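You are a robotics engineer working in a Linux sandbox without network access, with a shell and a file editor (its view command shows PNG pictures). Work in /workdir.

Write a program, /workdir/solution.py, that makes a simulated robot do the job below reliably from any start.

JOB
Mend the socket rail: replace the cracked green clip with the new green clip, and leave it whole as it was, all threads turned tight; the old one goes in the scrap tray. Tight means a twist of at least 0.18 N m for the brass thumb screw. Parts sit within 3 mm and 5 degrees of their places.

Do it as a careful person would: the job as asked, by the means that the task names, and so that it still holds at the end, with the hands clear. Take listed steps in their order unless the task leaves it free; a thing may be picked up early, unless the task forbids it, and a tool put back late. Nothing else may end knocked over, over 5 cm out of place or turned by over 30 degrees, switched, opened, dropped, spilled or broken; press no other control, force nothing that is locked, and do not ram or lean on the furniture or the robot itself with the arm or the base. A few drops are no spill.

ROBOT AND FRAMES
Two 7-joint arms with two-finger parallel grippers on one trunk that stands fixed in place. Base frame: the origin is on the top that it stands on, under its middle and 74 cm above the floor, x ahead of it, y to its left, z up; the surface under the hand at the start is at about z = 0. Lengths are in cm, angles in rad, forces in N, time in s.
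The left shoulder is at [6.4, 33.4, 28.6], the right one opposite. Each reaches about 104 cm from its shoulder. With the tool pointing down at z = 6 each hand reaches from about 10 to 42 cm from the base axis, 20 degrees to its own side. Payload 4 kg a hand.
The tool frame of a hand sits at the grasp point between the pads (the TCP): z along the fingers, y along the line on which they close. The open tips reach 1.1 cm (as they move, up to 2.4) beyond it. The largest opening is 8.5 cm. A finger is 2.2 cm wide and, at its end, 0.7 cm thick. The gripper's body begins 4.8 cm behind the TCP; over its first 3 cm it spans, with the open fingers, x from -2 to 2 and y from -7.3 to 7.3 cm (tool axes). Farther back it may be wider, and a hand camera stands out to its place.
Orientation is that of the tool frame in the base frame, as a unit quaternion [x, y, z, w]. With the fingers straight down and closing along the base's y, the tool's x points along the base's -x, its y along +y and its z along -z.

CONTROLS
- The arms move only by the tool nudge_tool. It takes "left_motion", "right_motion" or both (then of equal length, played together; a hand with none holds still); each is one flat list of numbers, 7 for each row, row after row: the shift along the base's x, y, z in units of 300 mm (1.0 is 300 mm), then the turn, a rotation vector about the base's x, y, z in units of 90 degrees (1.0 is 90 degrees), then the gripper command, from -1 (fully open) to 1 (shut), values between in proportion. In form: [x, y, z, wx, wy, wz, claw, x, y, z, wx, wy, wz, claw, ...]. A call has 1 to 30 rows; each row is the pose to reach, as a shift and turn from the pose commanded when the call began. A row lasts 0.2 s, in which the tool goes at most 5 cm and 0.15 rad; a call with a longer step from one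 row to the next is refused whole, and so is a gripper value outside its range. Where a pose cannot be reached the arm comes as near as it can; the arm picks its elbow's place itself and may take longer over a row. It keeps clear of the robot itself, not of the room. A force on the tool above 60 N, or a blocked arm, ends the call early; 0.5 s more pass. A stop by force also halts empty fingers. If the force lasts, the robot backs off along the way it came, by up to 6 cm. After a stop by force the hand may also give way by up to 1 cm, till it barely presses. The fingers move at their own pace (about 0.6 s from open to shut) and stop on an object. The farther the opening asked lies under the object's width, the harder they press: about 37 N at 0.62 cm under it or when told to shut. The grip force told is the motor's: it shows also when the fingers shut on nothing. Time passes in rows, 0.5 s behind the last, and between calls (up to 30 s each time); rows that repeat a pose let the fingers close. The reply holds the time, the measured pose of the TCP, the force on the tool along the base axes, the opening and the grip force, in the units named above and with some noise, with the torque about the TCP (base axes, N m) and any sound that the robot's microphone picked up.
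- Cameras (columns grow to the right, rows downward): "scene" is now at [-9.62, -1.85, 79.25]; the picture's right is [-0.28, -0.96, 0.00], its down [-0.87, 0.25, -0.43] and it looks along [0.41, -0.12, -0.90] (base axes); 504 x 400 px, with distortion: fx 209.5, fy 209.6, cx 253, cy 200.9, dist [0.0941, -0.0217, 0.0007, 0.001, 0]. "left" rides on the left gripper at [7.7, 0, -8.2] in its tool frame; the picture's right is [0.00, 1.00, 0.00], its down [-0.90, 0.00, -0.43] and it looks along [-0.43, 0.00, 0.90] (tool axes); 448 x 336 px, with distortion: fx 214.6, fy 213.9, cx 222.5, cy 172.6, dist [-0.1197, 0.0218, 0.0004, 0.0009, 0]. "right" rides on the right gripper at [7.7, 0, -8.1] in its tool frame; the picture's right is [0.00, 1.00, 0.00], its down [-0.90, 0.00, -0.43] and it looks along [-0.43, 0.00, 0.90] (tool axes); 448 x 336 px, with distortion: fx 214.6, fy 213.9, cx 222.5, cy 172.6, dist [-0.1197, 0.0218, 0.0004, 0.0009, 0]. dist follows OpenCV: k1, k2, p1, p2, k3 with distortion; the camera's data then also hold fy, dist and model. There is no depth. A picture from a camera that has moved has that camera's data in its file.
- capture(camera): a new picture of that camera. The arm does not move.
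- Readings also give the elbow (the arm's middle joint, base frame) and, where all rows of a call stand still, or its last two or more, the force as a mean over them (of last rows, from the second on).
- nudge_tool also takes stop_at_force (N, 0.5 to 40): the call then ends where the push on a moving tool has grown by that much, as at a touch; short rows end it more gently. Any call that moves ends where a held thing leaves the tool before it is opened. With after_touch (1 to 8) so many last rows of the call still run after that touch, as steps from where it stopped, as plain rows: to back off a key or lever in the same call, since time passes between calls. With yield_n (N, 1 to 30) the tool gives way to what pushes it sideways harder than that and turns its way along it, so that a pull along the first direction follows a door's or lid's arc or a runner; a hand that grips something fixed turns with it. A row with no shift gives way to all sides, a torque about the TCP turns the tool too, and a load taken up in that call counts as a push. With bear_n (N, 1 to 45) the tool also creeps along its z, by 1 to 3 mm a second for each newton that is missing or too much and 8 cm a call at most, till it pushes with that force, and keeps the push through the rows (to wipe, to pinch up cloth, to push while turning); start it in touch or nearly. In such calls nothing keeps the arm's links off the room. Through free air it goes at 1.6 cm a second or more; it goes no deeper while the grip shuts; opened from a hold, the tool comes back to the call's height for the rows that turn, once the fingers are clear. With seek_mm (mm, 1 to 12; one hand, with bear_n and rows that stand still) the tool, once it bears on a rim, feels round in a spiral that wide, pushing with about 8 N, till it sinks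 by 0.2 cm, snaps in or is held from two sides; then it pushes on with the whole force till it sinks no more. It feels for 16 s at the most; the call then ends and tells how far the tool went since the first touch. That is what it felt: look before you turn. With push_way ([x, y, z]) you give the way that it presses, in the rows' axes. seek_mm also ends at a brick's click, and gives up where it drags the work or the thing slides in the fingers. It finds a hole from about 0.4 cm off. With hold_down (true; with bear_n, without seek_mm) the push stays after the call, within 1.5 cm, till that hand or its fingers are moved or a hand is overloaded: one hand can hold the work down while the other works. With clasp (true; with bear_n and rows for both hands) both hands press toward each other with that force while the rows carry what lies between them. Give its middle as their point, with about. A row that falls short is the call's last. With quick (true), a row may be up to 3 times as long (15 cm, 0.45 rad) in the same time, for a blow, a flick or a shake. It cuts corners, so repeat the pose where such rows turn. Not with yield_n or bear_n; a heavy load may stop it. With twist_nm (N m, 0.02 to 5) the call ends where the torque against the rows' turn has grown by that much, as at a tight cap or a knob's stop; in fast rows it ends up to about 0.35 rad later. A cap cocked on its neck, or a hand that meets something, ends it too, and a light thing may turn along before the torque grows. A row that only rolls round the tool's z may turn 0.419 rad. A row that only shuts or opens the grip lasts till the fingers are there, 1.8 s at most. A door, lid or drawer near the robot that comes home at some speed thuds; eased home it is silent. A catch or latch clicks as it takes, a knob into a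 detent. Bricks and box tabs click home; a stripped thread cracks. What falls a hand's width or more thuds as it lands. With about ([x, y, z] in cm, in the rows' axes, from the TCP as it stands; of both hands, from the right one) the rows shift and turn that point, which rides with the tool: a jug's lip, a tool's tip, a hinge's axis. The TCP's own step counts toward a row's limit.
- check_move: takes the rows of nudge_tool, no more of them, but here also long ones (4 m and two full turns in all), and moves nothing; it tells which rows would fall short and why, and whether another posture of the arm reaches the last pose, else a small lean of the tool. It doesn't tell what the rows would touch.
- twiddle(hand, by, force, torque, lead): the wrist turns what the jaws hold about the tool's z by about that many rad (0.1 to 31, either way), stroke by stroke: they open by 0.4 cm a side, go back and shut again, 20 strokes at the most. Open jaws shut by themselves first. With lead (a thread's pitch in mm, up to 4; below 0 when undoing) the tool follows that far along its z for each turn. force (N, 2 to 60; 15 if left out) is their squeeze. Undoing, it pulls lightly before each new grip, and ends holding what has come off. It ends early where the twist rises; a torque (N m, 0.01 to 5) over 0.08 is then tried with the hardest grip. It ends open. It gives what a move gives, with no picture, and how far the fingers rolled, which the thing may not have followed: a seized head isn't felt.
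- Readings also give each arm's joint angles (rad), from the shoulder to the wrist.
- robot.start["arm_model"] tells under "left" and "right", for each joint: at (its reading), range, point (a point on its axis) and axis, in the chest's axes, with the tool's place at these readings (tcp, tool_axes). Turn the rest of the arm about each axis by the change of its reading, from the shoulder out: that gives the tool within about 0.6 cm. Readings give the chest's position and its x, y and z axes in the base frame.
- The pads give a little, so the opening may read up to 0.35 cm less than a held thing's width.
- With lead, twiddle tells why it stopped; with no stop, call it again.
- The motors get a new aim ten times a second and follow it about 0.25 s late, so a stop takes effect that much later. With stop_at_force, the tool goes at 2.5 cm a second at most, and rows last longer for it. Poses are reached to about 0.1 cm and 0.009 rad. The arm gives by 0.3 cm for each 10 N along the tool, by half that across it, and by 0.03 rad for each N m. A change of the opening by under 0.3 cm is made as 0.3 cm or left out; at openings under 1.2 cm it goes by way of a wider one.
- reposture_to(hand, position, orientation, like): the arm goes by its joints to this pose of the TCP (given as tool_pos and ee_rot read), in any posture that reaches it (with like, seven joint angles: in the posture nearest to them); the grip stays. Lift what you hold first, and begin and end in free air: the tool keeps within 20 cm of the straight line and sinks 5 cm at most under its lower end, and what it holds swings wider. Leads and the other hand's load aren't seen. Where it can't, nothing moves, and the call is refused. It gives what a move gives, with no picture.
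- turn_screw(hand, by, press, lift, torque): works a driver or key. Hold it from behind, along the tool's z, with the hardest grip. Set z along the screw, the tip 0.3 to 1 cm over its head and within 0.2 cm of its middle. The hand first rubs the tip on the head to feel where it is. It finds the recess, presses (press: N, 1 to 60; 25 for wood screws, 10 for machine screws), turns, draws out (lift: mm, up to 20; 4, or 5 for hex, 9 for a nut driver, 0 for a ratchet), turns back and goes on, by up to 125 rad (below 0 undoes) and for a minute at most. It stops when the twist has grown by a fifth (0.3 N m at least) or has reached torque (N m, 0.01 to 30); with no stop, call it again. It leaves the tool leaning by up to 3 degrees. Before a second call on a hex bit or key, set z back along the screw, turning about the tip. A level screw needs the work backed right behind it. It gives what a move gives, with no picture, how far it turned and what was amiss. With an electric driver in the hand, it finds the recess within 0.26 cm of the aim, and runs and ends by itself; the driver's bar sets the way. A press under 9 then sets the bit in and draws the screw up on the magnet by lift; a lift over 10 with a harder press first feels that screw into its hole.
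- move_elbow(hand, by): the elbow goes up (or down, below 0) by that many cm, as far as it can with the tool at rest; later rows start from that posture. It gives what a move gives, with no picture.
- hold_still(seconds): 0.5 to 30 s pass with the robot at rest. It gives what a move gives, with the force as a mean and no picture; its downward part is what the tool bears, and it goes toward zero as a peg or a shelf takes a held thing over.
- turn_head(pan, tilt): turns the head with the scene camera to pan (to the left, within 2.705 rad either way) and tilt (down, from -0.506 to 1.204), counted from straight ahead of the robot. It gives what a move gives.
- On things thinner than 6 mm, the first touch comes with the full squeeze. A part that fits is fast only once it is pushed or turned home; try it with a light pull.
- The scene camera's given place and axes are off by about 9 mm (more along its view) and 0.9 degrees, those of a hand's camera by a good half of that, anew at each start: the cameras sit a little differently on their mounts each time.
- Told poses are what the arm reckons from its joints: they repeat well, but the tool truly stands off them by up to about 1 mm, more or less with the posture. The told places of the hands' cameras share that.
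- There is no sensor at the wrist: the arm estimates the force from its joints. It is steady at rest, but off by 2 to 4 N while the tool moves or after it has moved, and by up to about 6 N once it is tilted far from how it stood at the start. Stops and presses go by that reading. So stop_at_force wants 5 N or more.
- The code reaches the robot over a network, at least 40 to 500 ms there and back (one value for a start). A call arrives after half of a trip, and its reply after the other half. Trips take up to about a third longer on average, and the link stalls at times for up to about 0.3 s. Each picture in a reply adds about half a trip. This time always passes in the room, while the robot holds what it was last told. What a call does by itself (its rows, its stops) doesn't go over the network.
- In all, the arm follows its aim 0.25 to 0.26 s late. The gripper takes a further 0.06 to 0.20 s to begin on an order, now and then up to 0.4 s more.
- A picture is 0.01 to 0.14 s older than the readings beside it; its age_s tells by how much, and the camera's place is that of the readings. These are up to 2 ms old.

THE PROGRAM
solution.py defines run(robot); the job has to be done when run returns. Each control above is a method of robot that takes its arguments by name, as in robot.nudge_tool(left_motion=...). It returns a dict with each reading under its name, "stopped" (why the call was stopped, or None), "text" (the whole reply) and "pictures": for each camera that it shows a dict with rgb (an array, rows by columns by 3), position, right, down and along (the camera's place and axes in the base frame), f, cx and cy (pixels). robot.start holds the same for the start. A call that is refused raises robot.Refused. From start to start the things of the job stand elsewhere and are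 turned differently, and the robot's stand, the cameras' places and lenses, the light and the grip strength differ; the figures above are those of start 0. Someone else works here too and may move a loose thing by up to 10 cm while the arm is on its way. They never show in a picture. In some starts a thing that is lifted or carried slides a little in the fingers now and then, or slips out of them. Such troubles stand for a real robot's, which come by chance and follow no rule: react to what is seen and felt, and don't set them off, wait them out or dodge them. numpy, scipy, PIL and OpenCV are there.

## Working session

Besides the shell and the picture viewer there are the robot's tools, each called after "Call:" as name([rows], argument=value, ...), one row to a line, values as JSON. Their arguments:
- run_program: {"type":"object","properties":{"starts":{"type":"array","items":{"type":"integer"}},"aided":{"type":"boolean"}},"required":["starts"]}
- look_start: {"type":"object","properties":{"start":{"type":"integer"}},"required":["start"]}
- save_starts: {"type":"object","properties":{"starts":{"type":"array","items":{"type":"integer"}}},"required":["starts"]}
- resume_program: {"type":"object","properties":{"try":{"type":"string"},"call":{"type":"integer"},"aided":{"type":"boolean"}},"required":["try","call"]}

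Start 0 reads:
t: 0.0
left_tool_pos: [45.36, -7.73, 35.36]
left_ee_rot: [0.0, 1.0, -0.001, 0.001]
left_ft_force: [0.0, 0.0, 0.0]
left_wrist_torque: [0.01, 0.01, -0.01]
left_gripper_width: 8.51
left_grip_force: 0.1
left_joint angles: [0.813, 0.648, 0.031, 0.791, -0.019, 1.702, 2.351]
left_elbow: [23.9, 14.89, 62.1]
right_tool_pos: [47.57, -59.8, 24.41]
right_ee_rot: [0.0, 1.0, 0.0, 0.0]
right_ft_force: [0.0, 0.0, -0.1]
right_wrist_torque: [-0.01, 0.0, -0.03]
right_gripper_width: 8.51
right_grip_force: 0.0
right_joint angles: [-0.3, 0.504, 0.442, 1.429, -0.22, 1.255, -2.381]
right_elbow: [25.48, -39.71, 65.31]
chest position: [0.01, -0.0, 28.57]
chest axes: [[1.0, -0.0002, 0.0], [0.0002, 1.0, 0.0], [0.0, 0.0, 1.0]]
head pan, tilt: [-0.281, 1.131]
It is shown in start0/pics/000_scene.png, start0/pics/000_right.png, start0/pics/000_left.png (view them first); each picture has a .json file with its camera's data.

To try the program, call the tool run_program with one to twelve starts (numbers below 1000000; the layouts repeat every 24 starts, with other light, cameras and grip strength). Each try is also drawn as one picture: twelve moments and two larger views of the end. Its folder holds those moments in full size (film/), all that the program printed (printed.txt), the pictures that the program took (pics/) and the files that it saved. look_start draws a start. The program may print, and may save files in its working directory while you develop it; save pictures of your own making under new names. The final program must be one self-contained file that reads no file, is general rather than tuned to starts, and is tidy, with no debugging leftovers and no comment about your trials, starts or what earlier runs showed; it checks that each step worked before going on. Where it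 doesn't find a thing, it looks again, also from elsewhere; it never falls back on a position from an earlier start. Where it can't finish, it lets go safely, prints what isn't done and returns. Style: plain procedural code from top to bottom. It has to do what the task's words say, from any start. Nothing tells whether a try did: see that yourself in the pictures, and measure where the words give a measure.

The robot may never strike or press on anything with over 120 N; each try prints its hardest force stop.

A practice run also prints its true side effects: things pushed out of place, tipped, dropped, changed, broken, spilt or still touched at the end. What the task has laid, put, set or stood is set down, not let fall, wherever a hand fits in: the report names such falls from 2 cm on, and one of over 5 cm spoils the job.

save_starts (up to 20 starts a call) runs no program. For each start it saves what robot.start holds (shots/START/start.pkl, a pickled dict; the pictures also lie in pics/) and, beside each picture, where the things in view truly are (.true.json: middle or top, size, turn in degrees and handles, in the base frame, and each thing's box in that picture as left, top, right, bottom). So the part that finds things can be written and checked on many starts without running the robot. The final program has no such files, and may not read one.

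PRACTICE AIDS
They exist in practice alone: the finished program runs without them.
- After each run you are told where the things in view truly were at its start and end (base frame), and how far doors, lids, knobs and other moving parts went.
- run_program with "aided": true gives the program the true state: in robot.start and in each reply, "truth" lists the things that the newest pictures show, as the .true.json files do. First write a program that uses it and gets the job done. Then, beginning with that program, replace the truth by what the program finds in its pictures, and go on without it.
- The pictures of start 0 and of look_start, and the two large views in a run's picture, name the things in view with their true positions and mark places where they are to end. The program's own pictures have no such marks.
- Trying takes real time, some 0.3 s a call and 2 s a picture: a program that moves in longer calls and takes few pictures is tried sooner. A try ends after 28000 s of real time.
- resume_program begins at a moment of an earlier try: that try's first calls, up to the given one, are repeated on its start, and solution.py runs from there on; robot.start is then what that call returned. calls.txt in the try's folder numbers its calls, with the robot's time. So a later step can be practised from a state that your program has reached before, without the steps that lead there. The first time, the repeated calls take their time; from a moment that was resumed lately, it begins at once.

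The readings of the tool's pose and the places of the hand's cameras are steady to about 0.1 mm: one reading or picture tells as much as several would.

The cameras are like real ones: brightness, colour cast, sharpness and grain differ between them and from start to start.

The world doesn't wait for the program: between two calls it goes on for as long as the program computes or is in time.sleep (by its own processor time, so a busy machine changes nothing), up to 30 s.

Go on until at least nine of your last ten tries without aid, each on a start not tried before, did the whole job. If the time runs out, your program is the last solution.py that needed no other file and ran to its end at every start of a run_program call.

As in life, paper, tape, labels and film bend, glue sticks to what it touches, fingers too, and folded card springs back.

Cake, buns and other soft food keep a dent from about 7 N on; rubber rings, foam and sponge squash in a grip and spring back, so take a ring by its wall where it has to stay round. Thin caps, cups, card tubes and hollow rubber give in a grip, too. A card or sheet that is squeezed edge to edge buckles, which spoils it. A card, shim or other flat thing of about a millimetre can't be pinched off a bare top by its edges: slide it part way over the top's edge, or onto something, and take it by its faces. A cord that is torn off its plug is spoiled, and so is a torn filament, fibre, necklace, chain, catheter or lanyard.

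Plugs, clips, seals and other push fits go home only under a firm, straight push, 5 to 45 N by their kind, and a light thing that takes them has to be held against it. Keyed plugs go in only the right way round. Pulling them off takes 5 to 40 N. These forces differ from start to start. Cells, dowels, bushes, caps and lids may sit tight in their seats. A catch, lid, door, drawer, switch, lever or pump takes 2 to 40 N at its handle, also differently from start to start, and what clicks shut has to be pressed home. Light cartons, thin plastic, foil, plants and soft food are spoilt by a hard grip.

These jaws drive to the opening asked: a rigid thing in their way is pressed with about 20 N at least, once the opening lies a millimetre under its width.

```bash
cd /workdir; ls -laR . | head -50; cat start0/pics/*.json
```

```text
.:
total 16
drwxr-xr-x  4 agent agent 4096 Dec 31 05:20 .
drwxr-xr-x 22 root  root  4096 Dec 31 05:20 ..
drwxr-xr-x  2 agent agent 4096 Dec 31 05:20 pics
drwxr-xr-x  3 agent agent 4096 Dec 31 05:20 start0

./pics:
total 8
drwxr-xr-x 2 agent agent 4096 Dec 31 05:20 .
drwxr-xr-x 4 agent agent 4096 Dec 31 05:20 ..

./start0:
total 12
drwxr-xr-x 3 agent agent 4096 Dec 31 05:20 .
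drwxr-xr-x 4 agent agent 4096 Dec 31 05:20 ..
drwxr-xr-x 2 agent agent 4096 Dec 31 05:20 pics

./start0/pics:
total 768
drwxr-xr-x 2 agent agent   4096 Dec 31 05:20 .
drwxr-xr-x 3 agent agent   4096 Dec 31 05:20 ..
-rw-r--r-- 1 agent agent    272 Jan  1  1970 000_left.json
-rw-r--r-- 1 agent agent 252281 Jan  1  1970 000_left.png
-rw-r--r-- 1 agent agent    272 Jan  1  1970 000_right.json
-rw-r--r-- 1 agent agent 173779 Jan  1  1970 000_right.png
-rw-r--r-- 1 agent agent    272 Jan  1  1970 000_scene.json
-rw-r--r-- 1 agent agent 334369 Jan  1  1970 000_scene.png
{"position": [37.61, -7.74, 43.56], "right": [-0.0007, 1.0, -0.0028], "down": [0.9018, 0.0019, 0.4322], "along": [0.4322, -0.0022, -0.9018], "f": 214.6, "cx": 222.5, "cy": 172.6, "fy": 213.9, "dist": [-0.1197, 0.0218, 0.0004, 0.0009, 0], "model": "radial", "age_s": 0.045}{"position": [39.92, -59.78, 32.54], "right": [0.0001, 1.0, -0.0023], "down": [0.9023, 0.0008, 0.4313], "along": [0.4313, -0.0022, -0.9023], "f": 214.6, "cx": 222.5, "cy": 172.6, "fy": 213.9, "dist": [-0.1197, 0.0218, 0.0004, 0.0009, 0], "model": "radial", "age_s": 0.045}{"position": [-9.62, -1.85, 79.25], "right": [-0.2781, -0.9605, 0.0], "down": [-0.8688, 0.2516, -0.4266], "along": [0.4097, -0.1186, -0.9045], "f": 209.5, "cx": 253.0, "cy": 200.9, "fy": 209.6, "dist": [0.0941, -0.0217, 0.0007, 0.001, 0], "model": "radial", "age_s": 0.02}
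```

View /workdir/start0/pics/000_scene.png

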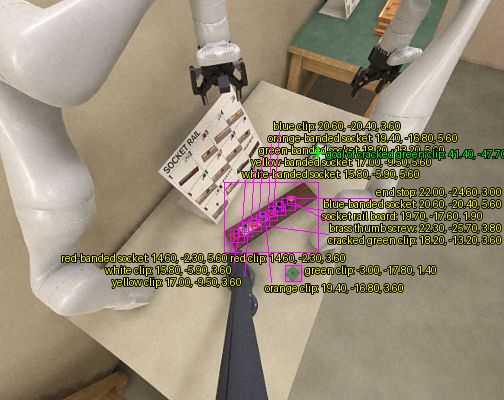

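View /workdir/start0/pics/000_right.png

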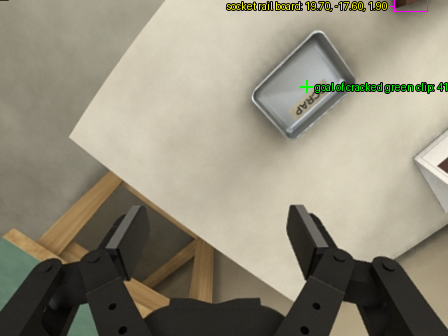

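View /workdir/start0/pics/000_left.png

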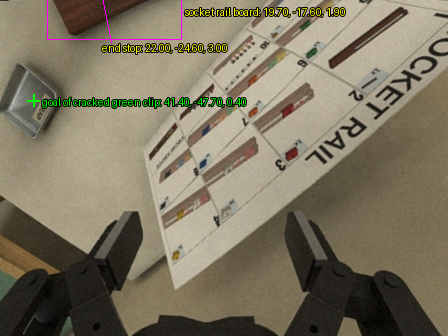

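Call:
save_starts(starts=[0,1,2,3,4,5,6,7,8,9,10,11,12,13,14,15,16,17,18,19])

```text
shots/0: start.pkl, pics/000_scene.true.json, pics/000_right.true.json, pics/000_left.true.json
shots/1: start.pkl, pics/000_scene.true.json, pics/000_right.true.json, pics/000_left.true.json
shots/2: start.pkl, pics/000_scene.true.json, pics/000_right.true.json, pics/000_left.true.json
shots/3: start.pkl, pics/000_scene.true.json, pics/000_right.true.json, pics/000_left.true.json
shots/4: start.pkl, pics/000_scene.true.json, pics/000_right.true.json, pics/000_left.true.json
shots/5: start.pkl, pics/000_scene.true.json, pics/000_right.true.json, pics/000_left.true.json
shots/6: start.pkl, pics/000_scene.true.json, pics/000_right.true.json, pics/000_left.true.json
shots/7: start.pkl, pics/000_scene.true.json, pics/000_right.true.json, pics/000_left.true.json
shots/8: start.pkl, pics/000_scene.true.json, pics/000_right.true.json, pics/000_left.true.json
shots/9: start.pkl, pics/000_scene.true.json, pics/000_right.true.json, pics/000_left.true.json
shots/10: start.pkl, pics/000_scene.true.json, pics/000_right.true.json, pics/000_left.true.json
shots/11: start.pkl, pics/000_scene.true.json, pics/000_right.true.json, pics/000_left.true.json
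shots/12: start.pkl, pics/000_scene.true.json, pics/000_right.true.json, pics/000_left.true.json
shots/13: start.pkl, pics/000_scene.true.json, pics/000_right.true.json, pics/000_left.true.json
shots/14: start.pkl, pics/000_scene.true.json, pics/000_right.true.json, pics/000_left.true.json
shots/15: start.pkl, pics/000_scene.true.json, pics/000_right.true.json, pics/000_left.true.json
shots/16: start.pkl, pics/000_scene.true.json, pics/000_right.true.json, pics/000_left.true.json
shots/17: start.pkl, pics/000_scene.true.json, pics/000_right.true.json, pics/000_left.true.json
shots/18: start.pkl, pics/000_scene.true.json, pics/000_right.true.json, pics/000_left.true.json
shots/19: start.pkl, pics/000_scene.true.json, pics/000_right.true.json, pics/000_left.true.json
```

Call:
save_starts(starts=[20,21,22,23])

```text
shots/20: start.pkl, pics/000_scene.true.json, pics/000_right.true.json, pics/000_left.true.json
shots/21: start.pkl, pics/000_scene.true.json, pics/000_right.true.json, pics/000_left.true.json
shots/22: start.pkl, pics/000_scene.true.json, pics/000_right.true.json, pics/000_left.true.json
shots/23: start.pkl, pics/000_scene.true.json, pics/000_right.true.json, pics/000_left.true.json
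```

```bash
cd /workdir; ls -R shots/0; cat shots/0/pics/*.true.json; python3 -c "
import pickle
d=pickle.load(open('shots/0/start.pkl','rb'))
for k,v in d.items():
    if k=='pictures':
        for c,p in v.items(): print(c,{a:(b if a!='rgb' else b.shape) for a,b in p.items()})
    else: print(k,':',v)
"; nproc; free -g; python3 -c "import cv2,scipy,numpy;print(cv2.__version__,scipy.__version__,numpy.__version__)"; pip list 2>/dev/null
```

```text
shots/0:
pics
start.pkl

shots/0/pics:
000_left.json
000_left.png
000_left.true.json
000_right.json
000_right.png
000_right.true.json
000_scene.json
000_scene.png
000_scene.true.json
{"time_s": 0.0, "things": [{"name": "socket rail board", "centre": [19.7, -17.6, 1.9], "size": [39.0, 8.4, 3.8], "yaw": -72.0, "tilt": 0, "foot_top_z": [0.0, 3.8], "box": [47, -14, 181, 39]}, {"name": "red clip", "centre": [14.6, -2.3, 3.6], "size": [3.8, 3.4, 2.8], "yaw": -72.0, "tilt": 0, "foot_top_z": [2.2, 5.0]}, {"name": "red-banded socket", "centre": [14.6, -2.3, 5.6], "size": [1.8, 1.8, 3.6], "yaw": -72.0, "tilt": 0, "foot_top_z": [3.8, 7.4]}, {"name": "white clip", "centre": [15.8, -5.9, 3.6], "size": [3.8, 3.4, 2.8], "yaw": -72.0, "tilt": 0, "foot_top_z": [2.2, 5.0]}, {"name": "white-banded socket", "centre": [15.8, -5.9, 5.6], "size": [1.9, 1.9, 3.6], "yaw": -72.0, "tilt": 0, "foot_top_z": [3.8, 7.4]}, {"name": "yellow clip", "centre": [17.0, -9.5, 3.6], "size": [3.8, 3.4, 2.8], "yaw": -72.0, "tilt": 0, "foot_top_z": [2.2, 5.0]}, {"name": "yellow-banded socket", "centre": [17.0, -9.5, 5.6], "size": [2.0, 2.0, 3.6], "yaw": -72.0, "tilt": 0, "foot_top_z": [3.8, 7.4]}, {"name": "green clip", "centre": [-3.0, -17.8, 1.4], "size": [3.8, 3.4, 2.8], "yaw": -61.0, "tilt": 0, "foot_top_z": [0.0, 2.8]}, {"name": "green-banded socket", "centre":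 [18.2, -13.2, 5.6], "size": [2.2, 2.2, 3.6], "yaw": -72.0, "tilt": 0, "foot_top_z": [3.8, 7.4]}, {"name": "orange clip", "centre": [19.4, -16.8, 3.6], "size": [3.8, 3.4, 2.8], "yaw": -72.0, "tilt": 0, "foot_top_z": [2.2, 5.0]}, {"name": "orange-banded socket", "centre": [19.4, -16.8, 5.6], "size": [2.5, 2.5, 3.6], "yaw": -72.0, "tilt": 0, "foot_top_z": [3.8, 7.4]}, {"name": "blue clip", "centre": [20.6, -20.4, 3.6], "size": [3.8, 3.4, 2.8], "yaw": -72.0, "tilt": 0, "foot_top_z": [2.2, 5.0]}, {"name": "blue-banded socket", "centre": [20.6, -20.4, 5.6], "size": [2.7, 2.7, 3.6], "yaw": -72.0, "tilt": 0, "foot_top_z": [3.8, 7.4]}, {"name": "end stop", "centre": [22.0, -24.6, 3.0], "size": [5.0, 3.4, 1.6], "yaw": -72.0, "tilt": 0, "foot_top_z": [2.2, 3.8], "box": [102, -10, 120, -3]}, {"name": "brass thumb screw", "centre": [22.3, -25.7, 3.8], "size": [2.6, 2.6, 4.4], "yaw": -72.0, "tilt": 0, "foot_top_z": [1.6, 6.0]}, {"name": "cracked green clip", "centre": [18.2, -13.2, 3.6], "size": [3.8, 3.4, 2.8], "yaw": -72.0, "tilt": 0, "foot_top_z": [2.2, 5.0]}]}{"time_s": 0.0, "things": [{"name": "socket rail board", "centre": [19.7, -17.6, 1.9], "size": [39.0, 8.4, 3.8], "yaw": -72.0, "tilt": 0, "foot_top_z": [0.0, 3.8], "box": [394, -4, 427, 11]}, {"name": "red clip", "centre": [14.6, -2.3, 3.6], "size": [3.8, 3.4, 2.8], "yaw": -72.0, "tilt": 0, "foot_top_z": [2.2, 5.0]}, {"name": "red-banded socket", "centre": [14.6, -2.3, 5.6], "size": [1.8, 1.8, 3.6], "yaw": -72.0, "tilt": 0, "foot_top_z": [3.8, 7.4]}, {"name": "white clip", "centre": [15.8, -5.9, 3.6], "size": [3.8, 3.4, 2.8], "yaw": -72.0, "tilt": 0, "foot_top_z": [2.2, 5.0]}, {"name": "white-banded socket", "centre": [15.8, -5.9, 5.6], "size": [1.9, 1.9, 3.6], "yaw": -72.0, "tilt": 0, "foot_top_z": [3.8, 7.4]}, {"name": "yellow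 clip", "centre": [17.0, -9.5, 3.6], "size": [3.8, 3.4, 2.8], "yaw": -72.0, "tilt": 0, "foot_top_z": [2.2, 5.0]}, {"name": "yellow-banded socket", "centre": [17.0, -9.5, 5.6], "size": [2.0, 2.0, 3.6], "yaw": -72.0, "tilt": 0, "foot_top_z": [3.8, 7.4]}, {"name": "green clip", "centre": [-3.0, -17.8, 1.4], "size": [3.8, 3.4, 2.8], "yaw": -61.0, "tilt": 0, "foot_top_z": [0.0, 2.8]}, {"name": "green-banded socket", "centre": [18.2, -13.2, 5.6], "size": [2.2, 2.2, 3.6], "yaw": -72.0, "tilt": 0, "foot_top_z": [3.8, 7.4]}, {"name": "orange clip", "centre": [19.4, -16.8, 3.6], "size": [3.8, 3.4, 2.8], "yaw": -72.0, "tilt": 0, "foot_top_z": [2.2, 5.0]}, {"name": "orange-banded socket", "centre": [19.4, -16.8, 5.6], "size": [2.5, 2.5, 3.6], "yaw": -72.0, "tilt": 0, "foot_top_z": [3.8, 7.4]}, {"name": "blue clip", "centre": [20.6, -20.4, 3.6], "size": [3.8, 3.4, 2.8], "yaw": -72.0, "tilt": 0, "foot_top_z": [2.2, 5.0]}, {"name": "blue-banded socket", "centre": [20.6, -20.4, 5.6], "size": [2.7, 2.7, 3.6], "yaw": -72.0, "tilt": 0, "foot_top_z": [3.8, 7.4]}, {"name": "end stop", "centre": [22.0, -24.6, 3.0], "size": [5.0, 3.4, 1.6], "yaw": -72.0, "tilt": 0, "foot_top_z": [2.2, 3.8]}, {"name": "brass thumb screw", "centre": [22.3, -25.7, 3.8], "size": [2.6, 2.6, 4.4], "yaw": -72.0, "tilt": 0, "foot_top_z": [1.6, 6.0]}, {"name": "cracked green clip", "centre": [18.2, -13.2, 3.6], "size": [3.8, 3.4, 2.8], "yaw": -72.0, "tilt": 0, "foot_top_z": [2.2, 5.0]}]}{"time_s": 0.0, "things": [{"name": "socket rail board", "centre": [19.7, -17.6, 1.9], "size": [39.0, 8.4, 3.8], "yaw": -72.0, "tilt": 0, "foot_top_z": [0.0, 3.8], "box": [224, 182, 318, 252]}, {"name": "red clip", "centre": [14.6, -2.3, 3.6], "size": [3.8, 3.4, 2.8], "yaw": -72.0, "tilt": 0, "foot_top_z": [2.2, 5.0], "box": [230, 229,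 244, 242]}, {"name": "red-banded socket", "centre": [14.6, -2.3, 5.6], "size": [1.8, 1.8, 3.6], "yaw": -72.0, "tilt": 0, "foot_top_z": [3.8, 7.4], "box": [234, 229, 239, 237]}, {"name": "white clip", "centre": [15.8, -5.9, 3.6], "size": [3.8, 3.4, 2.8], "yaw": -72.0, "tilt": 0, "foot_top_z": [2.2, 5.0], "box": [238, 222, 252, 236]}, {"name": "white-banded socket", "centre": [15.8, -5.9, 5.6], "size": [1.9, 1.9, 3.6], "yaw": -72.0, "tilt": 0, "foot_top_z": [3.8, 7.4], "box": [242, 223, 248, 232]}, {"name": "yellow clip", "centre": [17.0, -9.5, 3.6], "size": [3.8, 3.4, 2.8], "yaw": -72.0, "tilt": 0, "foot_top_z": [2.2, 5.0], "box": [248, 219, 261, 231]}, {"name": "yellow-banded socket", "centre": [17.0, -9.5, 5.6], "size": [2.0, 2.0, 3.6], "yaw": -72.0, "tilt": 0, "foot_top_z": [3.8, 7.4], "box": [251, 218, 257, 226]}, {"name": "green clip", "centre": [-3.0, -17.8, 1.4], "size": [3.8, 3.4, 2.8], "yaw": -61.0, "tilt": 0, "foot_top_z": [0.0, 2.8], "box": [285, 265, 301, 281]}, {"name": "green-banded socket", "centre": [18.2, -13.2, 5.6], "size": [2.2, 2.2, 3.6], "yaw": -72.0, "tilt": 0, "foot_top_z": [3.8, 7.4], "box": [259, 212, 266, 221]}, {"name": "orange clip", "centre": [19.4, -16.8, 3.6], "size": [3.8, 3.4, 2.8], "yaw": -72.0, "tilt": 0, "foot_top_z": [2.2, 5.0], "box": [265, 210, 277, 220]}, {"name": "orange-banded socket", "centre": [19.4, -16.8, 5.6], "size": [2.5, 2.5, 3.6], "yaw": -72.0, "tilt": 0, "foot_top_z": [3.8, 7.4], "box": [268, 206, 275, 216]}, {"name": "blue clip", "centre": [20.6, -20.4, 3.6], "size": [3.8, 3.4, 2.8], "yaw": -72.0, "tilt": 0, "foot_top_z": [2.2, 5.0], "box": [273, 206, 285, 215]}, {"name": "blue-banded socket", "centre": [20.6, -20.4, 5.6], "size": [2.7, 2.7, 3.6], "yaw": -72.0, "tilt": 0, "foot_top_z": [3.8, 7.4], "box": [275, 201, 283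, 211]}, {"name": "end stop", "centre": [22.0, -24.6, 3.0], "size": [5.0, 3.4, 1.6], "yaw": -72.0, "tilt": 0, "foot_top_z": [2.2, 3.8], "box": [281, 198, 295, 210]}, {"name": "brass thumb screw", "centre": [22.3, -25.7, 3.8], "size": [2.6, 2.6, 4.4], "yaw": -72.0, "tilt": 0, "foot_top_z": [1.6, 6.0], "box": [287, 196, 295, 203]}, {"name": "cracked green clip", "centre": [18.2, -13.2, 3.6], "size": [3.8, 3.4, 2.8], "yaw": -72.0, "tilt": 0, "foot_top_z": [2.2, 5.0], "box": [256, 215, 269, 226]}]}stopped : None
text : t: 0.0
left_tool_pos: [45.36, -7.73, 35.36]
left_ee_rot: [0.0, 1.0, -0.001, 0.001]
left_ft_force: [0.0, 0.0, 0.0]
left_wrist_torque: [0.01, 0.01, -0.01]
left_gripper_width: 8.51
left_grip_force: 0.1
left_joint angles: [0.813, 0.648, 0.031, 0.791, -0.019, 1.702, 2.351]
left_elbow: [23.9, 14.89, 62.1]
right_tool_pos: [47.57, -59.8, 24.41]
right_ee_rot: [0.0, 1.0, 0.0, 0.0]
right_ft_force: [0.0, 0.0, -0.1]
right_wrist_torque: [-0.01, 0.0, -0.03]
right_gripper_width: 8.51
right_grip_force: 0.0
right_joint angles: [-0.3, 0.504, 0.442, 1.429, -0.22, 1.255, -2.381]
right_elbow: [25.48, -39.71, 65.31]
chest position: [0.01, -0.0, 28.57]
chest axes: [[1.0, -0.0002, 0.0], [0.0002, 1.0, 0.0], [0.0, 0.0, 1.0]]
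head pan, tilt: [-0.281, 1.131]
t : 0.0
left_tool_pos : [45.36, -7.73, 35.36]
left_ee_rot : [0.0, 1.0, -0.001, 0.001]
left_ft_force : [0.0, 0.0, 0.0]
left_wrist_torque : [0.01, 0.01, -0.01]
left_gripper_width : 8.51
left_grip_force : 0.1
left_joint angles : [0.813, 0.648, 0.031, 0.791, -0.019, 1.702, 2.351]
left_elbow : [23.9, 14.89, 62.1]
right_tool_pos : [47.57, -59.8, 24.41]
right_ee_rot : [0.0, 1.0, 0.0, 0.0]
right_ft_force : [0.0, 0.0, -0.1]
right_wrist_torque : [-0.01, 0.0, -0.03]
right_gripper_width : 8.51
right_grip_force : 0.0
right_joint angles : [-0.3, 0.504, 0.442, 1.429, -0.22, 1.255, -2.381]
right_elbow : [25.48, -39.71, 65.31]
chest position : [0.01, -0.0, 28.57]
chest axes : [[1.0, -0.0002, 0.0], [0.0002, 1.0, 0.0], [0.0, 0.0, 1.0]]
head pan, tilt : [-0.281, 1.131]
scene {'position': array([-9.62, -1.85, 79.25]), 'right': array([-0.2781, -0.9605,  0.    ]), 'down': array([-0.8688,  0.2516, -0.4266]), 'along': array([ 0.4097, -0.1186, -0.9045]), 'f': 209.5, 'cx': 253.0, 'cy': 200.9, 'fy': 209.6, 'dist': array([ 0.0941, -0.0217,  0.0007,  0.001 ,  0.    ]), 'model': 'radial', 'age_s': 0.02, 'rgb': (400, 504, 3)}
right {'position': array([ 39.92, -59.78,  32.54]), 'right': array([ 1.0e-04,  1.0e+00, -2.3e-03]), 'down': array([9.023e-01, 8.000e-04, 4.313e-01]), 'along': array([ 0.4313, -0.0022, -0.9023]), 'f': 214.6, 'cx': 222.5, 'cy': 172.6, 'fy': 213.9, 'dist': array([-0.1197,  0.0218,  0.0004,  0.0009,  0.    ]), 'model': 'radial', 'age_s': 0.045, 'rgb': (336, 448, 3)}
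left {'position': array([37.61, -7.74, 43.56]), 'right': array([-7.0e-04,  1.0e+00, -2.8e-03]), 'down': array([0.9018, 0.0019, 0.4322]), 'along': array([ 0.4322, -0.0022, -0.9018]), 'f': 214.6, 'cx': 222.5, 'cy': 172.6, 'fy': 213.9, 'dist': array([-0.1197,  0.0218,  0.0004,  0.0009,  0.    ]), 'model': 'radial', 'age_s': 0.045, 'rgb': (336, 448, 3)}
arm_model : {'left': {'at': [0.81245, 0.64752, 0.03176, 0.78994, -0.01868, 1.70257, 2.35131], 'range': [[-3.05433, 3.05433], [-2.19911, 2.19911], [-3.05433, 3.05433], [0.03491, 2.53073], [-3.05433, 3.05433], [-2.04204, 2.04204], [-3.05433, 3.05433]], 'point': [[6.0, 33.0, -12.83], [6.39, 33.37, 0.0], [15.58, 24.6, 16.78], [23.85, 14.93, 33.55], [37.94, -0.19, 36.32], [45.32, -7.66, 37.73], [45.34, -7.68, 20.98]], 'axis': [[0.0, 0.0, -1.0], [0.726, 0.6877, 0.0], [0.4148, -0.4379, 0.7976], [0.7083, 0.7057, 0.0191], [0.6977, -0.7039, 0.1332], [0.7102, 0.704, 0.0005], [0.0017, -0.0009, -1.0]], 'slides': [False, False, False, False, False, False, False], 'tcp': [45.36, -7.7, 6.78], 'tool_axes': [[-1.0, -0.0005, -0.0017], [-0.0005, 1.0, -0.0009], [0.0017, -0.0009, -1.0]]}, 'right': {'at': [-0.30089, 0.50527, 0.44087, 1.43012, -0.21921, 1.25419, -2.38063], 'range': [[-3.05433, 3.05433], [-2.19911, 2.19911], [-3.05433, 3.05433], [0.03491, 2.53073], [-3.05433, 3.05433], [-2.04204, 2.04204], [-3.05433, 3.05433]], 'point': [[6.0, -33.0, -12.83], [5.84, -33.51, 0.0], [15.38, -37.14, 18.41], [25.5, -39.68, 36.69], [40.24, -52.86, 30.08], [47.54, -59.8, 26.79], [47.56, -59.79, 10.04]], 'axis': [[0.0, 0.0, 1.0], [0.2963, 0.9551, 0.0], [-0.4623, 0.1434, -0.8751], [0.6246, 0.7532, -0.2065], [-0.688, 0.6558, 0.3108], [0.69, 0.7238, 0.0002], [-0.0005, 0.0002, 1.0]], 'slides': [False, False, False, False, False, False, False], 'tcp': [47.57, -59.79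, -4.16], 'tool_axes': [[-1.0, 0.0005, -0.0005], [0.0005, 1.0, -0.0002], [0.0005, -0.0002, -1.0]]}}
2
               total        used        free      shared  buff/cache   available
Mem:               3           0           3           0           0           3
Swap:              0           0           0
4.12.0 1.16.1 2.3.5
```

```bash
cd /workdir; cat > lay.py <<'E'
import json,pickle,glob
for s in range(24):
    T={}
    for c in ['scene','left','right']:
        for t in json.load(open(f'shots/{s}/pics/000_{c}.true.json'))['things']: T[t['name']]=t
    d=pickle.load(open(f'shots/{s}/start.pkl','rb'))
    b=T['socket rail board']
    print(s,'board',b['centre'],b['size'],b['yaw'],'L',d['left_tool_pos'],'R',d['right_tool_pos'],'head',d['head pan, tilt'], 'chest',d['chest position'])
    import numpy as np
    a=np.radians(b['yaw']);u=np.array([np.cos(a),np.sin(a)]);v=np.array([-u[1],u[0]])
    o=[]
    for n,t in T.items():
        if n=='socket rail board':continue
        p=np.array(t['centre'][:2])-b['centre'][:2]
        if 'banded' in n: o.append(f"s{t['size'][0]}");continue
        o.append(f"{n.replace(' clip','')}({p@u:.1f},{p@v:.1f}"+(f",y{t['yaw']-b['yaw']:.0f} @{t['centre']}" if abs(p@v)>2 else '')+")")
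    print('   ',' '.join(o))
E
python3 lay.py
python3 -c "
from PIL import Image
for k in range(2):
  W=Image.new('RGB',(504*4,400*3))
  for i in range(12):
    W.paste(Image.open(f'shots/{k*12+i}/pics/000_scene.png'),(504*(i%4),400*(i//4)))
  W.save(f'pics/sheet{k}.png')
"
```

```text
0 board [19.7, -17.6, 1.9] [39.0, 8.4, 3.8] -72.0 L [45.36, -7.73, 35.36] R [47.57, -59.8, 24.41] head [-0.281, 1.131] chest [0.01, -0.0, 28.57]
    red(-16.1,-0.1) s1.8 white(-12.3,-0.1) s1.9 yellow(-8.5,-0.1) s2.0 green(-6.8,-21.7,y11 @[-3.0, -17.8, 1.4]) s2.2 orange(-0.9,-0.0) s2.5 blue(2.9,-0.0) s2.7 end stop(7.4,0.0) brass thumb screw(8.5,-0.0) cracked green(-4.6,-0.1)
1 board [33.3, -25.6, 1.9] [39.0, 8.4, 3.8] -52.0 L [54.11, -5.86, 32.35] R [50.51, -52.52, 26.09] head [-0.789, 1.082] chest [0.02, -0.01, 28.58]
    red(-16.1,0.0) s1.8 white(-12.3,-0.0) s1.9 yellow(-8.5,0.0) s2.0 green(-27.1,-18.0,y40 @[2.4, -15.3, 1.4]) s2.2 orange(-0.9,0.0) s2.5 blue(3.0,0.1) s2.7 end stop(7.4,0.1) brass thumb screw(8.5,0.1) cracked green(-4.7,-0.0)
2 board [32.1, -28.4, 1.9] [39.0, 8.4, 3.8] -43.0 L [37.58, -1.69, 26.16] R [38.32, -45.64, 31.79] head [-0.716, 1.129] chest [-0.01, -0.01, 28.59]
    red(-16.1,-0.1) s1.8 white(-12.3,0.0) s1.9 yellow(-8.5,0.0) s2.0 green(-28.6,-6.6,y-22 @[6.7, -13.7, 1.4]) s2.2 orange(-0.8,0.0) s2.5 blue(3.0,0.0) s2.7 end stop(7.4,0.0) brass thumb screw(8.5,-0.0) cracked green(-4.7,0.0)
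3 board [44.6, 30.9, 1.9] [39.0, 8.4, 3.8] -117.0 L [40.73, 45.56, 34.85] R [37.6, 0.93, 30.32] head [0.646, 1.049] chest [0.0, 0.0, 28.57]
    red(-16.1,0.0) s1.8 white(-12.3,0.0) s1.9 yellow(-8.5,0.1) s2.0 green(-23.2,-10.2,y-30 @[46.0, 56.2, 1.4]) s2.2 orange(-0.9,-0.0) s2.5 blue(2.9,0.0) s2.7 end stop(7.4,0.1) brass thumb screw(8.5,0.1) cracked green(-4.6,0.0)
4 board [17.7, -19.3, 1.9] [39.0, 8.4, 3.8] -44.0 L [37.23, -5.83, 35.33] R [41.01, -60.53, 33.94] head [-0.759, 1.063] chest [-0.01, 0.0, 28.58]
    red(-16.1,0.1) s1.8 white(-12.3,0.1) s1.9 yellow(-8.5,0.0) s2.0 green(-14.2,-13.8,y48 @[-2.1, -19.3, 1.4]) s2.2 orange(-0.8,0.0) s2.5 blue(3.0,-0.1) s2.7 end stop(7.4,-0.1) brass thumb screw(8.6,-0.1) cracked green(-4.6,0.0)
5 board [26.4, 25.2, 1.9] [39.0, 8.4, 3.8] -102.0 L [45.68, 59.78, 24.65] R [37.32, 4.61, 25.92] head [0.361, 1.051] chest [-0.02, 0.0, 28.57]
    red(-16.1,-0.1) s1.8 white(-12.4,-0.1) s1.9 yellow(-8.5,-0.1) s2.0 green(-21.2,-26.7,y21 @[4.7, 51.5, 1.4]) s2.2 orange(-0.9,0.0) s2.5 blue(3.0,0.0) s2.7 end stop(7.4,0.0) brass thumb screw(8.5,0.1) cracked green(-4.7,0.0)
6 board [27.9, -26.7, 1.9] [39.0, 8.4, 3.8] -46.0 L [45.3, -7.94, 30.36] R [41.81, -48.92, 26.08] head [-0.627, 1.11] chest [0.01, 0.01, 28.58]
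    red(-16.1,0.0) s1.8 white(-12.3,0.1) s1.9 yellow(-8.5,-0.0) s2.0 green(-24.4,-5.4,y38 @[7.1, -12.9, 1.4]) s2.2 orange(-0.8,-0.0) s2.5 blue(3.0,0.1) s2.7 end stop(7.4,0.1) brass thumb screw(8.5,0.0) cracked green(-4.7,0.1)
7 board [35.0, -24.6, 1.9] [39.0, 8.4, 3.8] -16.0 L [45.09, -9.1, 25.35] R [42.16, -45.56, 27.1] head [-0.581, 1.19] chest [-0.0, 0.0, 28.57]
    red(-16.1,0.1) s1.8 white(-12.3,0.0) s1.9 yellow(-8.5,0.0) s2.0 green(-40.1,-5.8,y-12 @[-5.1, -19.1, 1.4]) s2.2 orange(-0.9,-0.1) s2.5 blue(2.9,0.0) s2.7 end stop(7.4,-0.1) brass thumb screw(8.4,-0.1) cracked green(-4.7,0.0)
8 board [30.0, 39.8, 1.9] [39.0, 8.4, 3.8] -90.0 L [44.73, 60.48, 26.18] R [37.6, 0.7, 26.76] head [0.293, 1.161] chest [-0.0, 0.01, 28.56]
    red(-16.1,0.2) s1.8 white(-12.3,0.1) s1.9 yellow(-8.5,0.1) s2.0 green(-4.0,-24.1,y-20 @[5.9, 43.8, 1.4]) s2.2 orange(-0.8,0.0) s2.5 blue(3.0,-0.0) s2.7 end stop(7.4,-0.0) brass thumb screw(8.5,-0.1) cracked green(-4.6,0.1)
9 board [43.7, 34.0, 1.9] [39.0, 8.4, 3.8] -129.0 L [41.63, 61.08, 32.9] R [37.63, 1.0, 25.81] head [0.742, 0.897] chest [-0.01, -0.01, 28.57]
    red(-16.1,0.1) s1.8 white(-12.3,0.1) s1.9 yellow(-8.5,0.0) s2.0 green(-6.0,-15.2,y-8 @[35.7, 48.2, 1.4]) s2.2 orange(-0.9,0.0) s2.5 blue(3.0,-0.0) s2.7 end stop(7.4,-0.1) brass thumb screw(8.5,-0.0) cracked green(-4.7,0.1)
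10 board [30.8, -28.1, 1.9] [39.0, 8.4, 3.8] -29.0 L [54.19, -4.21, 32.68] R [36.03, -48.92, 35.27] head [-0.403, 1.155] chest [-0.01, -0.0, 28.56]
    red(-16.1,-0.0) s1.8 white(-12.3,0.1) s1.9 yellow(-8.5,-0.0) s2.0 green(-29.4,-6.6,y-9 @[1.9, -19.6, 1.4]) s2.2 orange(-0.9,0.1) s2.5 blue(3.0,0.0) s2.7 end stop(7.4,0.1) brass thumb screw(8.5,0.1) cracked green(-4.7,0.0)
11 board [28.9, -18.9, 1.9] [39.0, 8.4, 3.8] -65.0 L [37.39, -4.25, 34.91] R [47.57, -53.04, 31.14] head [-0.375, 1.183] chest [-0.01, 0.01, 28.59]
    red(-16.1,0.1) s1.8 white(-12.3,0.1) s1.9 yellow(-8.5,0.1) s2.0 green(-17.1,-32.7,y-7 @[-8.0, -17.2, 1.4]) s2.2 orange(-0.9,0.1) s2.5 blue(3.0,0.0) s2.7 end stop(7.4,-0.0) brass thumb screw(8.5,0.0) cracked green(-4.6,0.1)
12 board [27.7, -26.8, 1.9] [39.0, 8.4, 3.8] -76.0 L [54.06, -5.26, 31.37] R [43.64, -45.07, 26.41] head [-0.565, 0.969] chest [0.03, -0.01, 28.6]
    red(-16.1,-0.0) s1.8 white(-12.4,-0.0) s1.9 yellow(-8.6,-0.0) s2.0 green(-22.4,-16.4,y9 @[6.4, -9.0, 1.4]) s2.2 orange(-0.9,0.0) s2.5 blue(2.9,0.1) s2.7 end stop(7.3,0.1) brass thumb screw(8.5,0.1) cracked green(-4.7,0.0)
13 board [35.3, 30.0, 1.9] [39.0, 8.4, 3.8] -120.0 L [40.35, 46.5, 27.53] R [37.56, 2.87, 29.3] head [0.358, 1.183] chest [-0.01, 0.02, 28.58]
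    red(-16.2,-0.1) s1.8 white(-12.3,-0.1) s1.9 yellow(-8.5,-0.1) s2.0 green(-5.5,-17.8,y30 @[22.6, 43.7, 1.4]) s2.2 orange(-0.9,0.0) s2.5 blue(2.9,0.0) s2.7 end stop(7.3,0.1) brass thumb screw(8.4,0.1) cracked green(-4.7,-0.1)
14 board [26.2, 20.0, 1.9] [39.0, 8.4, 3.8] -115.0 L [36.14, 53.67, 35.28] R [36.92, 7.17, 34.87] head [0.305, 1.047] chest [0.02, -0.01, 28.59]
    red(-16.1,-0.1) s1.8 white(-12.2,-0.1) s1.9 yellow(-8.5,-0.1) s2.0 green(-28.2,-18.7,y47 @[21.2, 53.5, 1.4]) s2.2 orange(-0.9,-0.1) s2.5 blue(3.0,-0.0) s2.7 end stop(7.4,0.0) brass thumb screw(8.5,-0.0) cracked green(-4.6,-0.1)
15 board [23.3, 12.4, 1.9] [39.0, 8.4, 3.8] -98.0 L [50.32, 59.58, 25.02] R [37.57, 2.18, 26.21] head [0.227, 1.19] chest [0.01, 0.01, 28.58]
    red(-16.2,-0.0) s1.8 white(-12.3,-0.0) s1.9 yellow(-8.5,0.0) s2.0 green(4.4,-14.3,y13 @[8.5, 10.0, 1.4]) s2.2 orange(-0.9,-0.0) s2.5 blue(2.9,0.0) s2.7 end stop(7.4,-0.1) brass thumb screw(8.5,-0.0) cracked green(-4.7,-0.1)
16 board [42.0, 34.3, 1.9] [39.0, 8.4, 3.8] -133.0 L [40.96, 47.98, 34.61] R [37.61, 0.85, 33.69] head [0.909, 1.007] chest [0.01, 0.01, 28.59]
    red(-16.1,-0.1) s1.8 white(-12.2,-0.1) s1.9 yellow(-8.4,-0.1) s2.0 green(-6.7,-17.7,y-9 @[33.6, 51.3, 1.4]) s2.2 orange(-0.9,-0.0) s2.5 blue(2.9,-0.0) s2.7 end stop(7.4,-0.0) brass thumb screw(8.5,-0.0) cracked green(-4.7,-0.0)
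17 board [27.6, -26.2, 1.9] [39.0, 8.4, 3.8] -14.0 L [54.15, -4.39, 32.03] R [40.36, -47.9, 33.6] head [-0.367, 1.134] chest [0.0, -0.0, 28.57]
    red(-16.2,-0.1) s1.8 white(-12.3,-0.1) s1.9 yellow(-8.5,-0.1) s2.0 green(-31.6,7.3,y-18 @[-1.3, -11.5, 1.4]) s2.2 orange(-0.9,-0.0) s2.5 blue(2.9,-0.0) s2.7 end stop(7.4,-0.0) brass thumb screw(8.4,0.0) cracked green(-4.7,-0.0)
18 board [25.6, 24.8, 1.9] [39.0, 8.4, 3.8] -119.0 L [48.53, 56.76, 26.69] R [37.44, 3.85, 30.35] head [0.257, 1.126] chest [-0.01, -0.02, 28.58]
    red(-16.1,-0.1) s1.8 white(-12.3,-0.1) s1.9 yellow(-8.5,-0.1) s2.0 green(-20.9,-15.8,y55 @[21.9, 50.8, 1.4]) s2.2 orange(-0.9,-0.0) s2.5 blue(2.9,-0.1) s2.7 end stop(7.3,-0.0) brass thumb screw(8.5,0.0) cracked green(-4.7,-0.1)
19 board [22.5, -32.8, 1.9] [39.0, 8.4, 3.8] -41.0 L [54.24, -1.82, 30.15] R [41.84, -56.64, 29.99] head [-0.401, 1.122] chest [-0.0, -0.02, 28.57]
    red(-16.0,-0.0) s1.8 white(-12.2,0.0) s1.9 yellow(-8.4,-0.0) s2.0 green(-31.6,-3.3,y-28 @[-3.5, -14.6, 1.4]) s2.2 orange(-0.8,-0.0) s2.5 blue(3.0,-0.0) s2.7 end stop(7.4,-0.0) brass thumb screw(8.6,0.0) cracked green(-4.6,-0.0)
20 board [23.4, -31.9, 1.9] [39.0, 8.4, 3.8] -41.0 L [53.99, -5.96, 31.46] R [49.29, -56.91, 26.48] head [-1.051, 1.105] chest [-0.0, -0.01, 28.58]
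    red(-16.1,0.1) s1.8 white(-12.3,0.0) s1.9 yellow(-8.5,0.0) s2.0 green(-27.3,-12.0,y17 @[-5.1, -23.0, 1.4]) s2.2 orange(-0.9,-0.0) s2.5 blue(2.9,0.0) s2.7 end stop(7.4,-0.1) brass thumb screw(8.5,-0.0) cracked green(-4.7,0.0)
21 board [24.6, -27.1, 1.9] [39.0, 8.4, 3.8] -32.0 L [37.62, -0.18, 27.83] R [41.29, -47.24, 34.66] head [-0.906, 1.176] chest [0.01, 0.0, 28.57]
    red(-16.1,-0.1) s1.8 white(-12.3,-0.1) s1.9 yellow(-8.5,0.0) s2.0 green(-27.4,3.9,y-3 @[3.4, -9.3, 1.4]) s2.2 orange(-0.9,0.0) s2.5 blue(2.9,0.1) s2.7 end stop(7.3,-0.0) brass thumb screw(8.5,-0.0) cracked green(-4.7,0.0)
22 board [29.4, -27.5, 1.9] [39.0, 8.4, 3.8] -18.0 L [36.89, -7.17, 34.31] R [38.91, -49.08, 34.16] head [-0.731, 1.112] chest [-0.0, 0.0, 28.59]
    red(-16.1,0.1) s1.8 white(-12.2,0.1) s1.9 yellow(-8.4,0.1) s2.0 green(-27.7,-6.5,y-14 @[1.1, -25.1, 1.4]) s2.2 orange(-0.9,0.0) s2.5 blue(2.9,0.0) s2.7 end stop(7.5,0.0) brass thumb screw(8.5,0.0) cracked green(-4.6,0.1)
23 board [31.8, -24.2, 1.9] [39.0, 8.4, 3.8] -53.0 L [37.59, -0.91, 27.32] R [44.0, -61.0, 29.08] head [-1.021, 1.098] chest [0.0, -0.01, 28.57]
    red(-16.1,-0.0) s1.8 white(-12.2,-0.1) s1.9 yellow(-8.4,-0.0) s2.0 green(-18.0,-30.2,y34 @[-3.2, -28.0, 1.4]) s2.2 orange(-0.8,-0.0) s2.5 blue(3.0,-0.0) s2.7 end stop(7.4,0.0) brass thumb screw(8.6,0.1) cracked green(-4.6,-0.0)
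```

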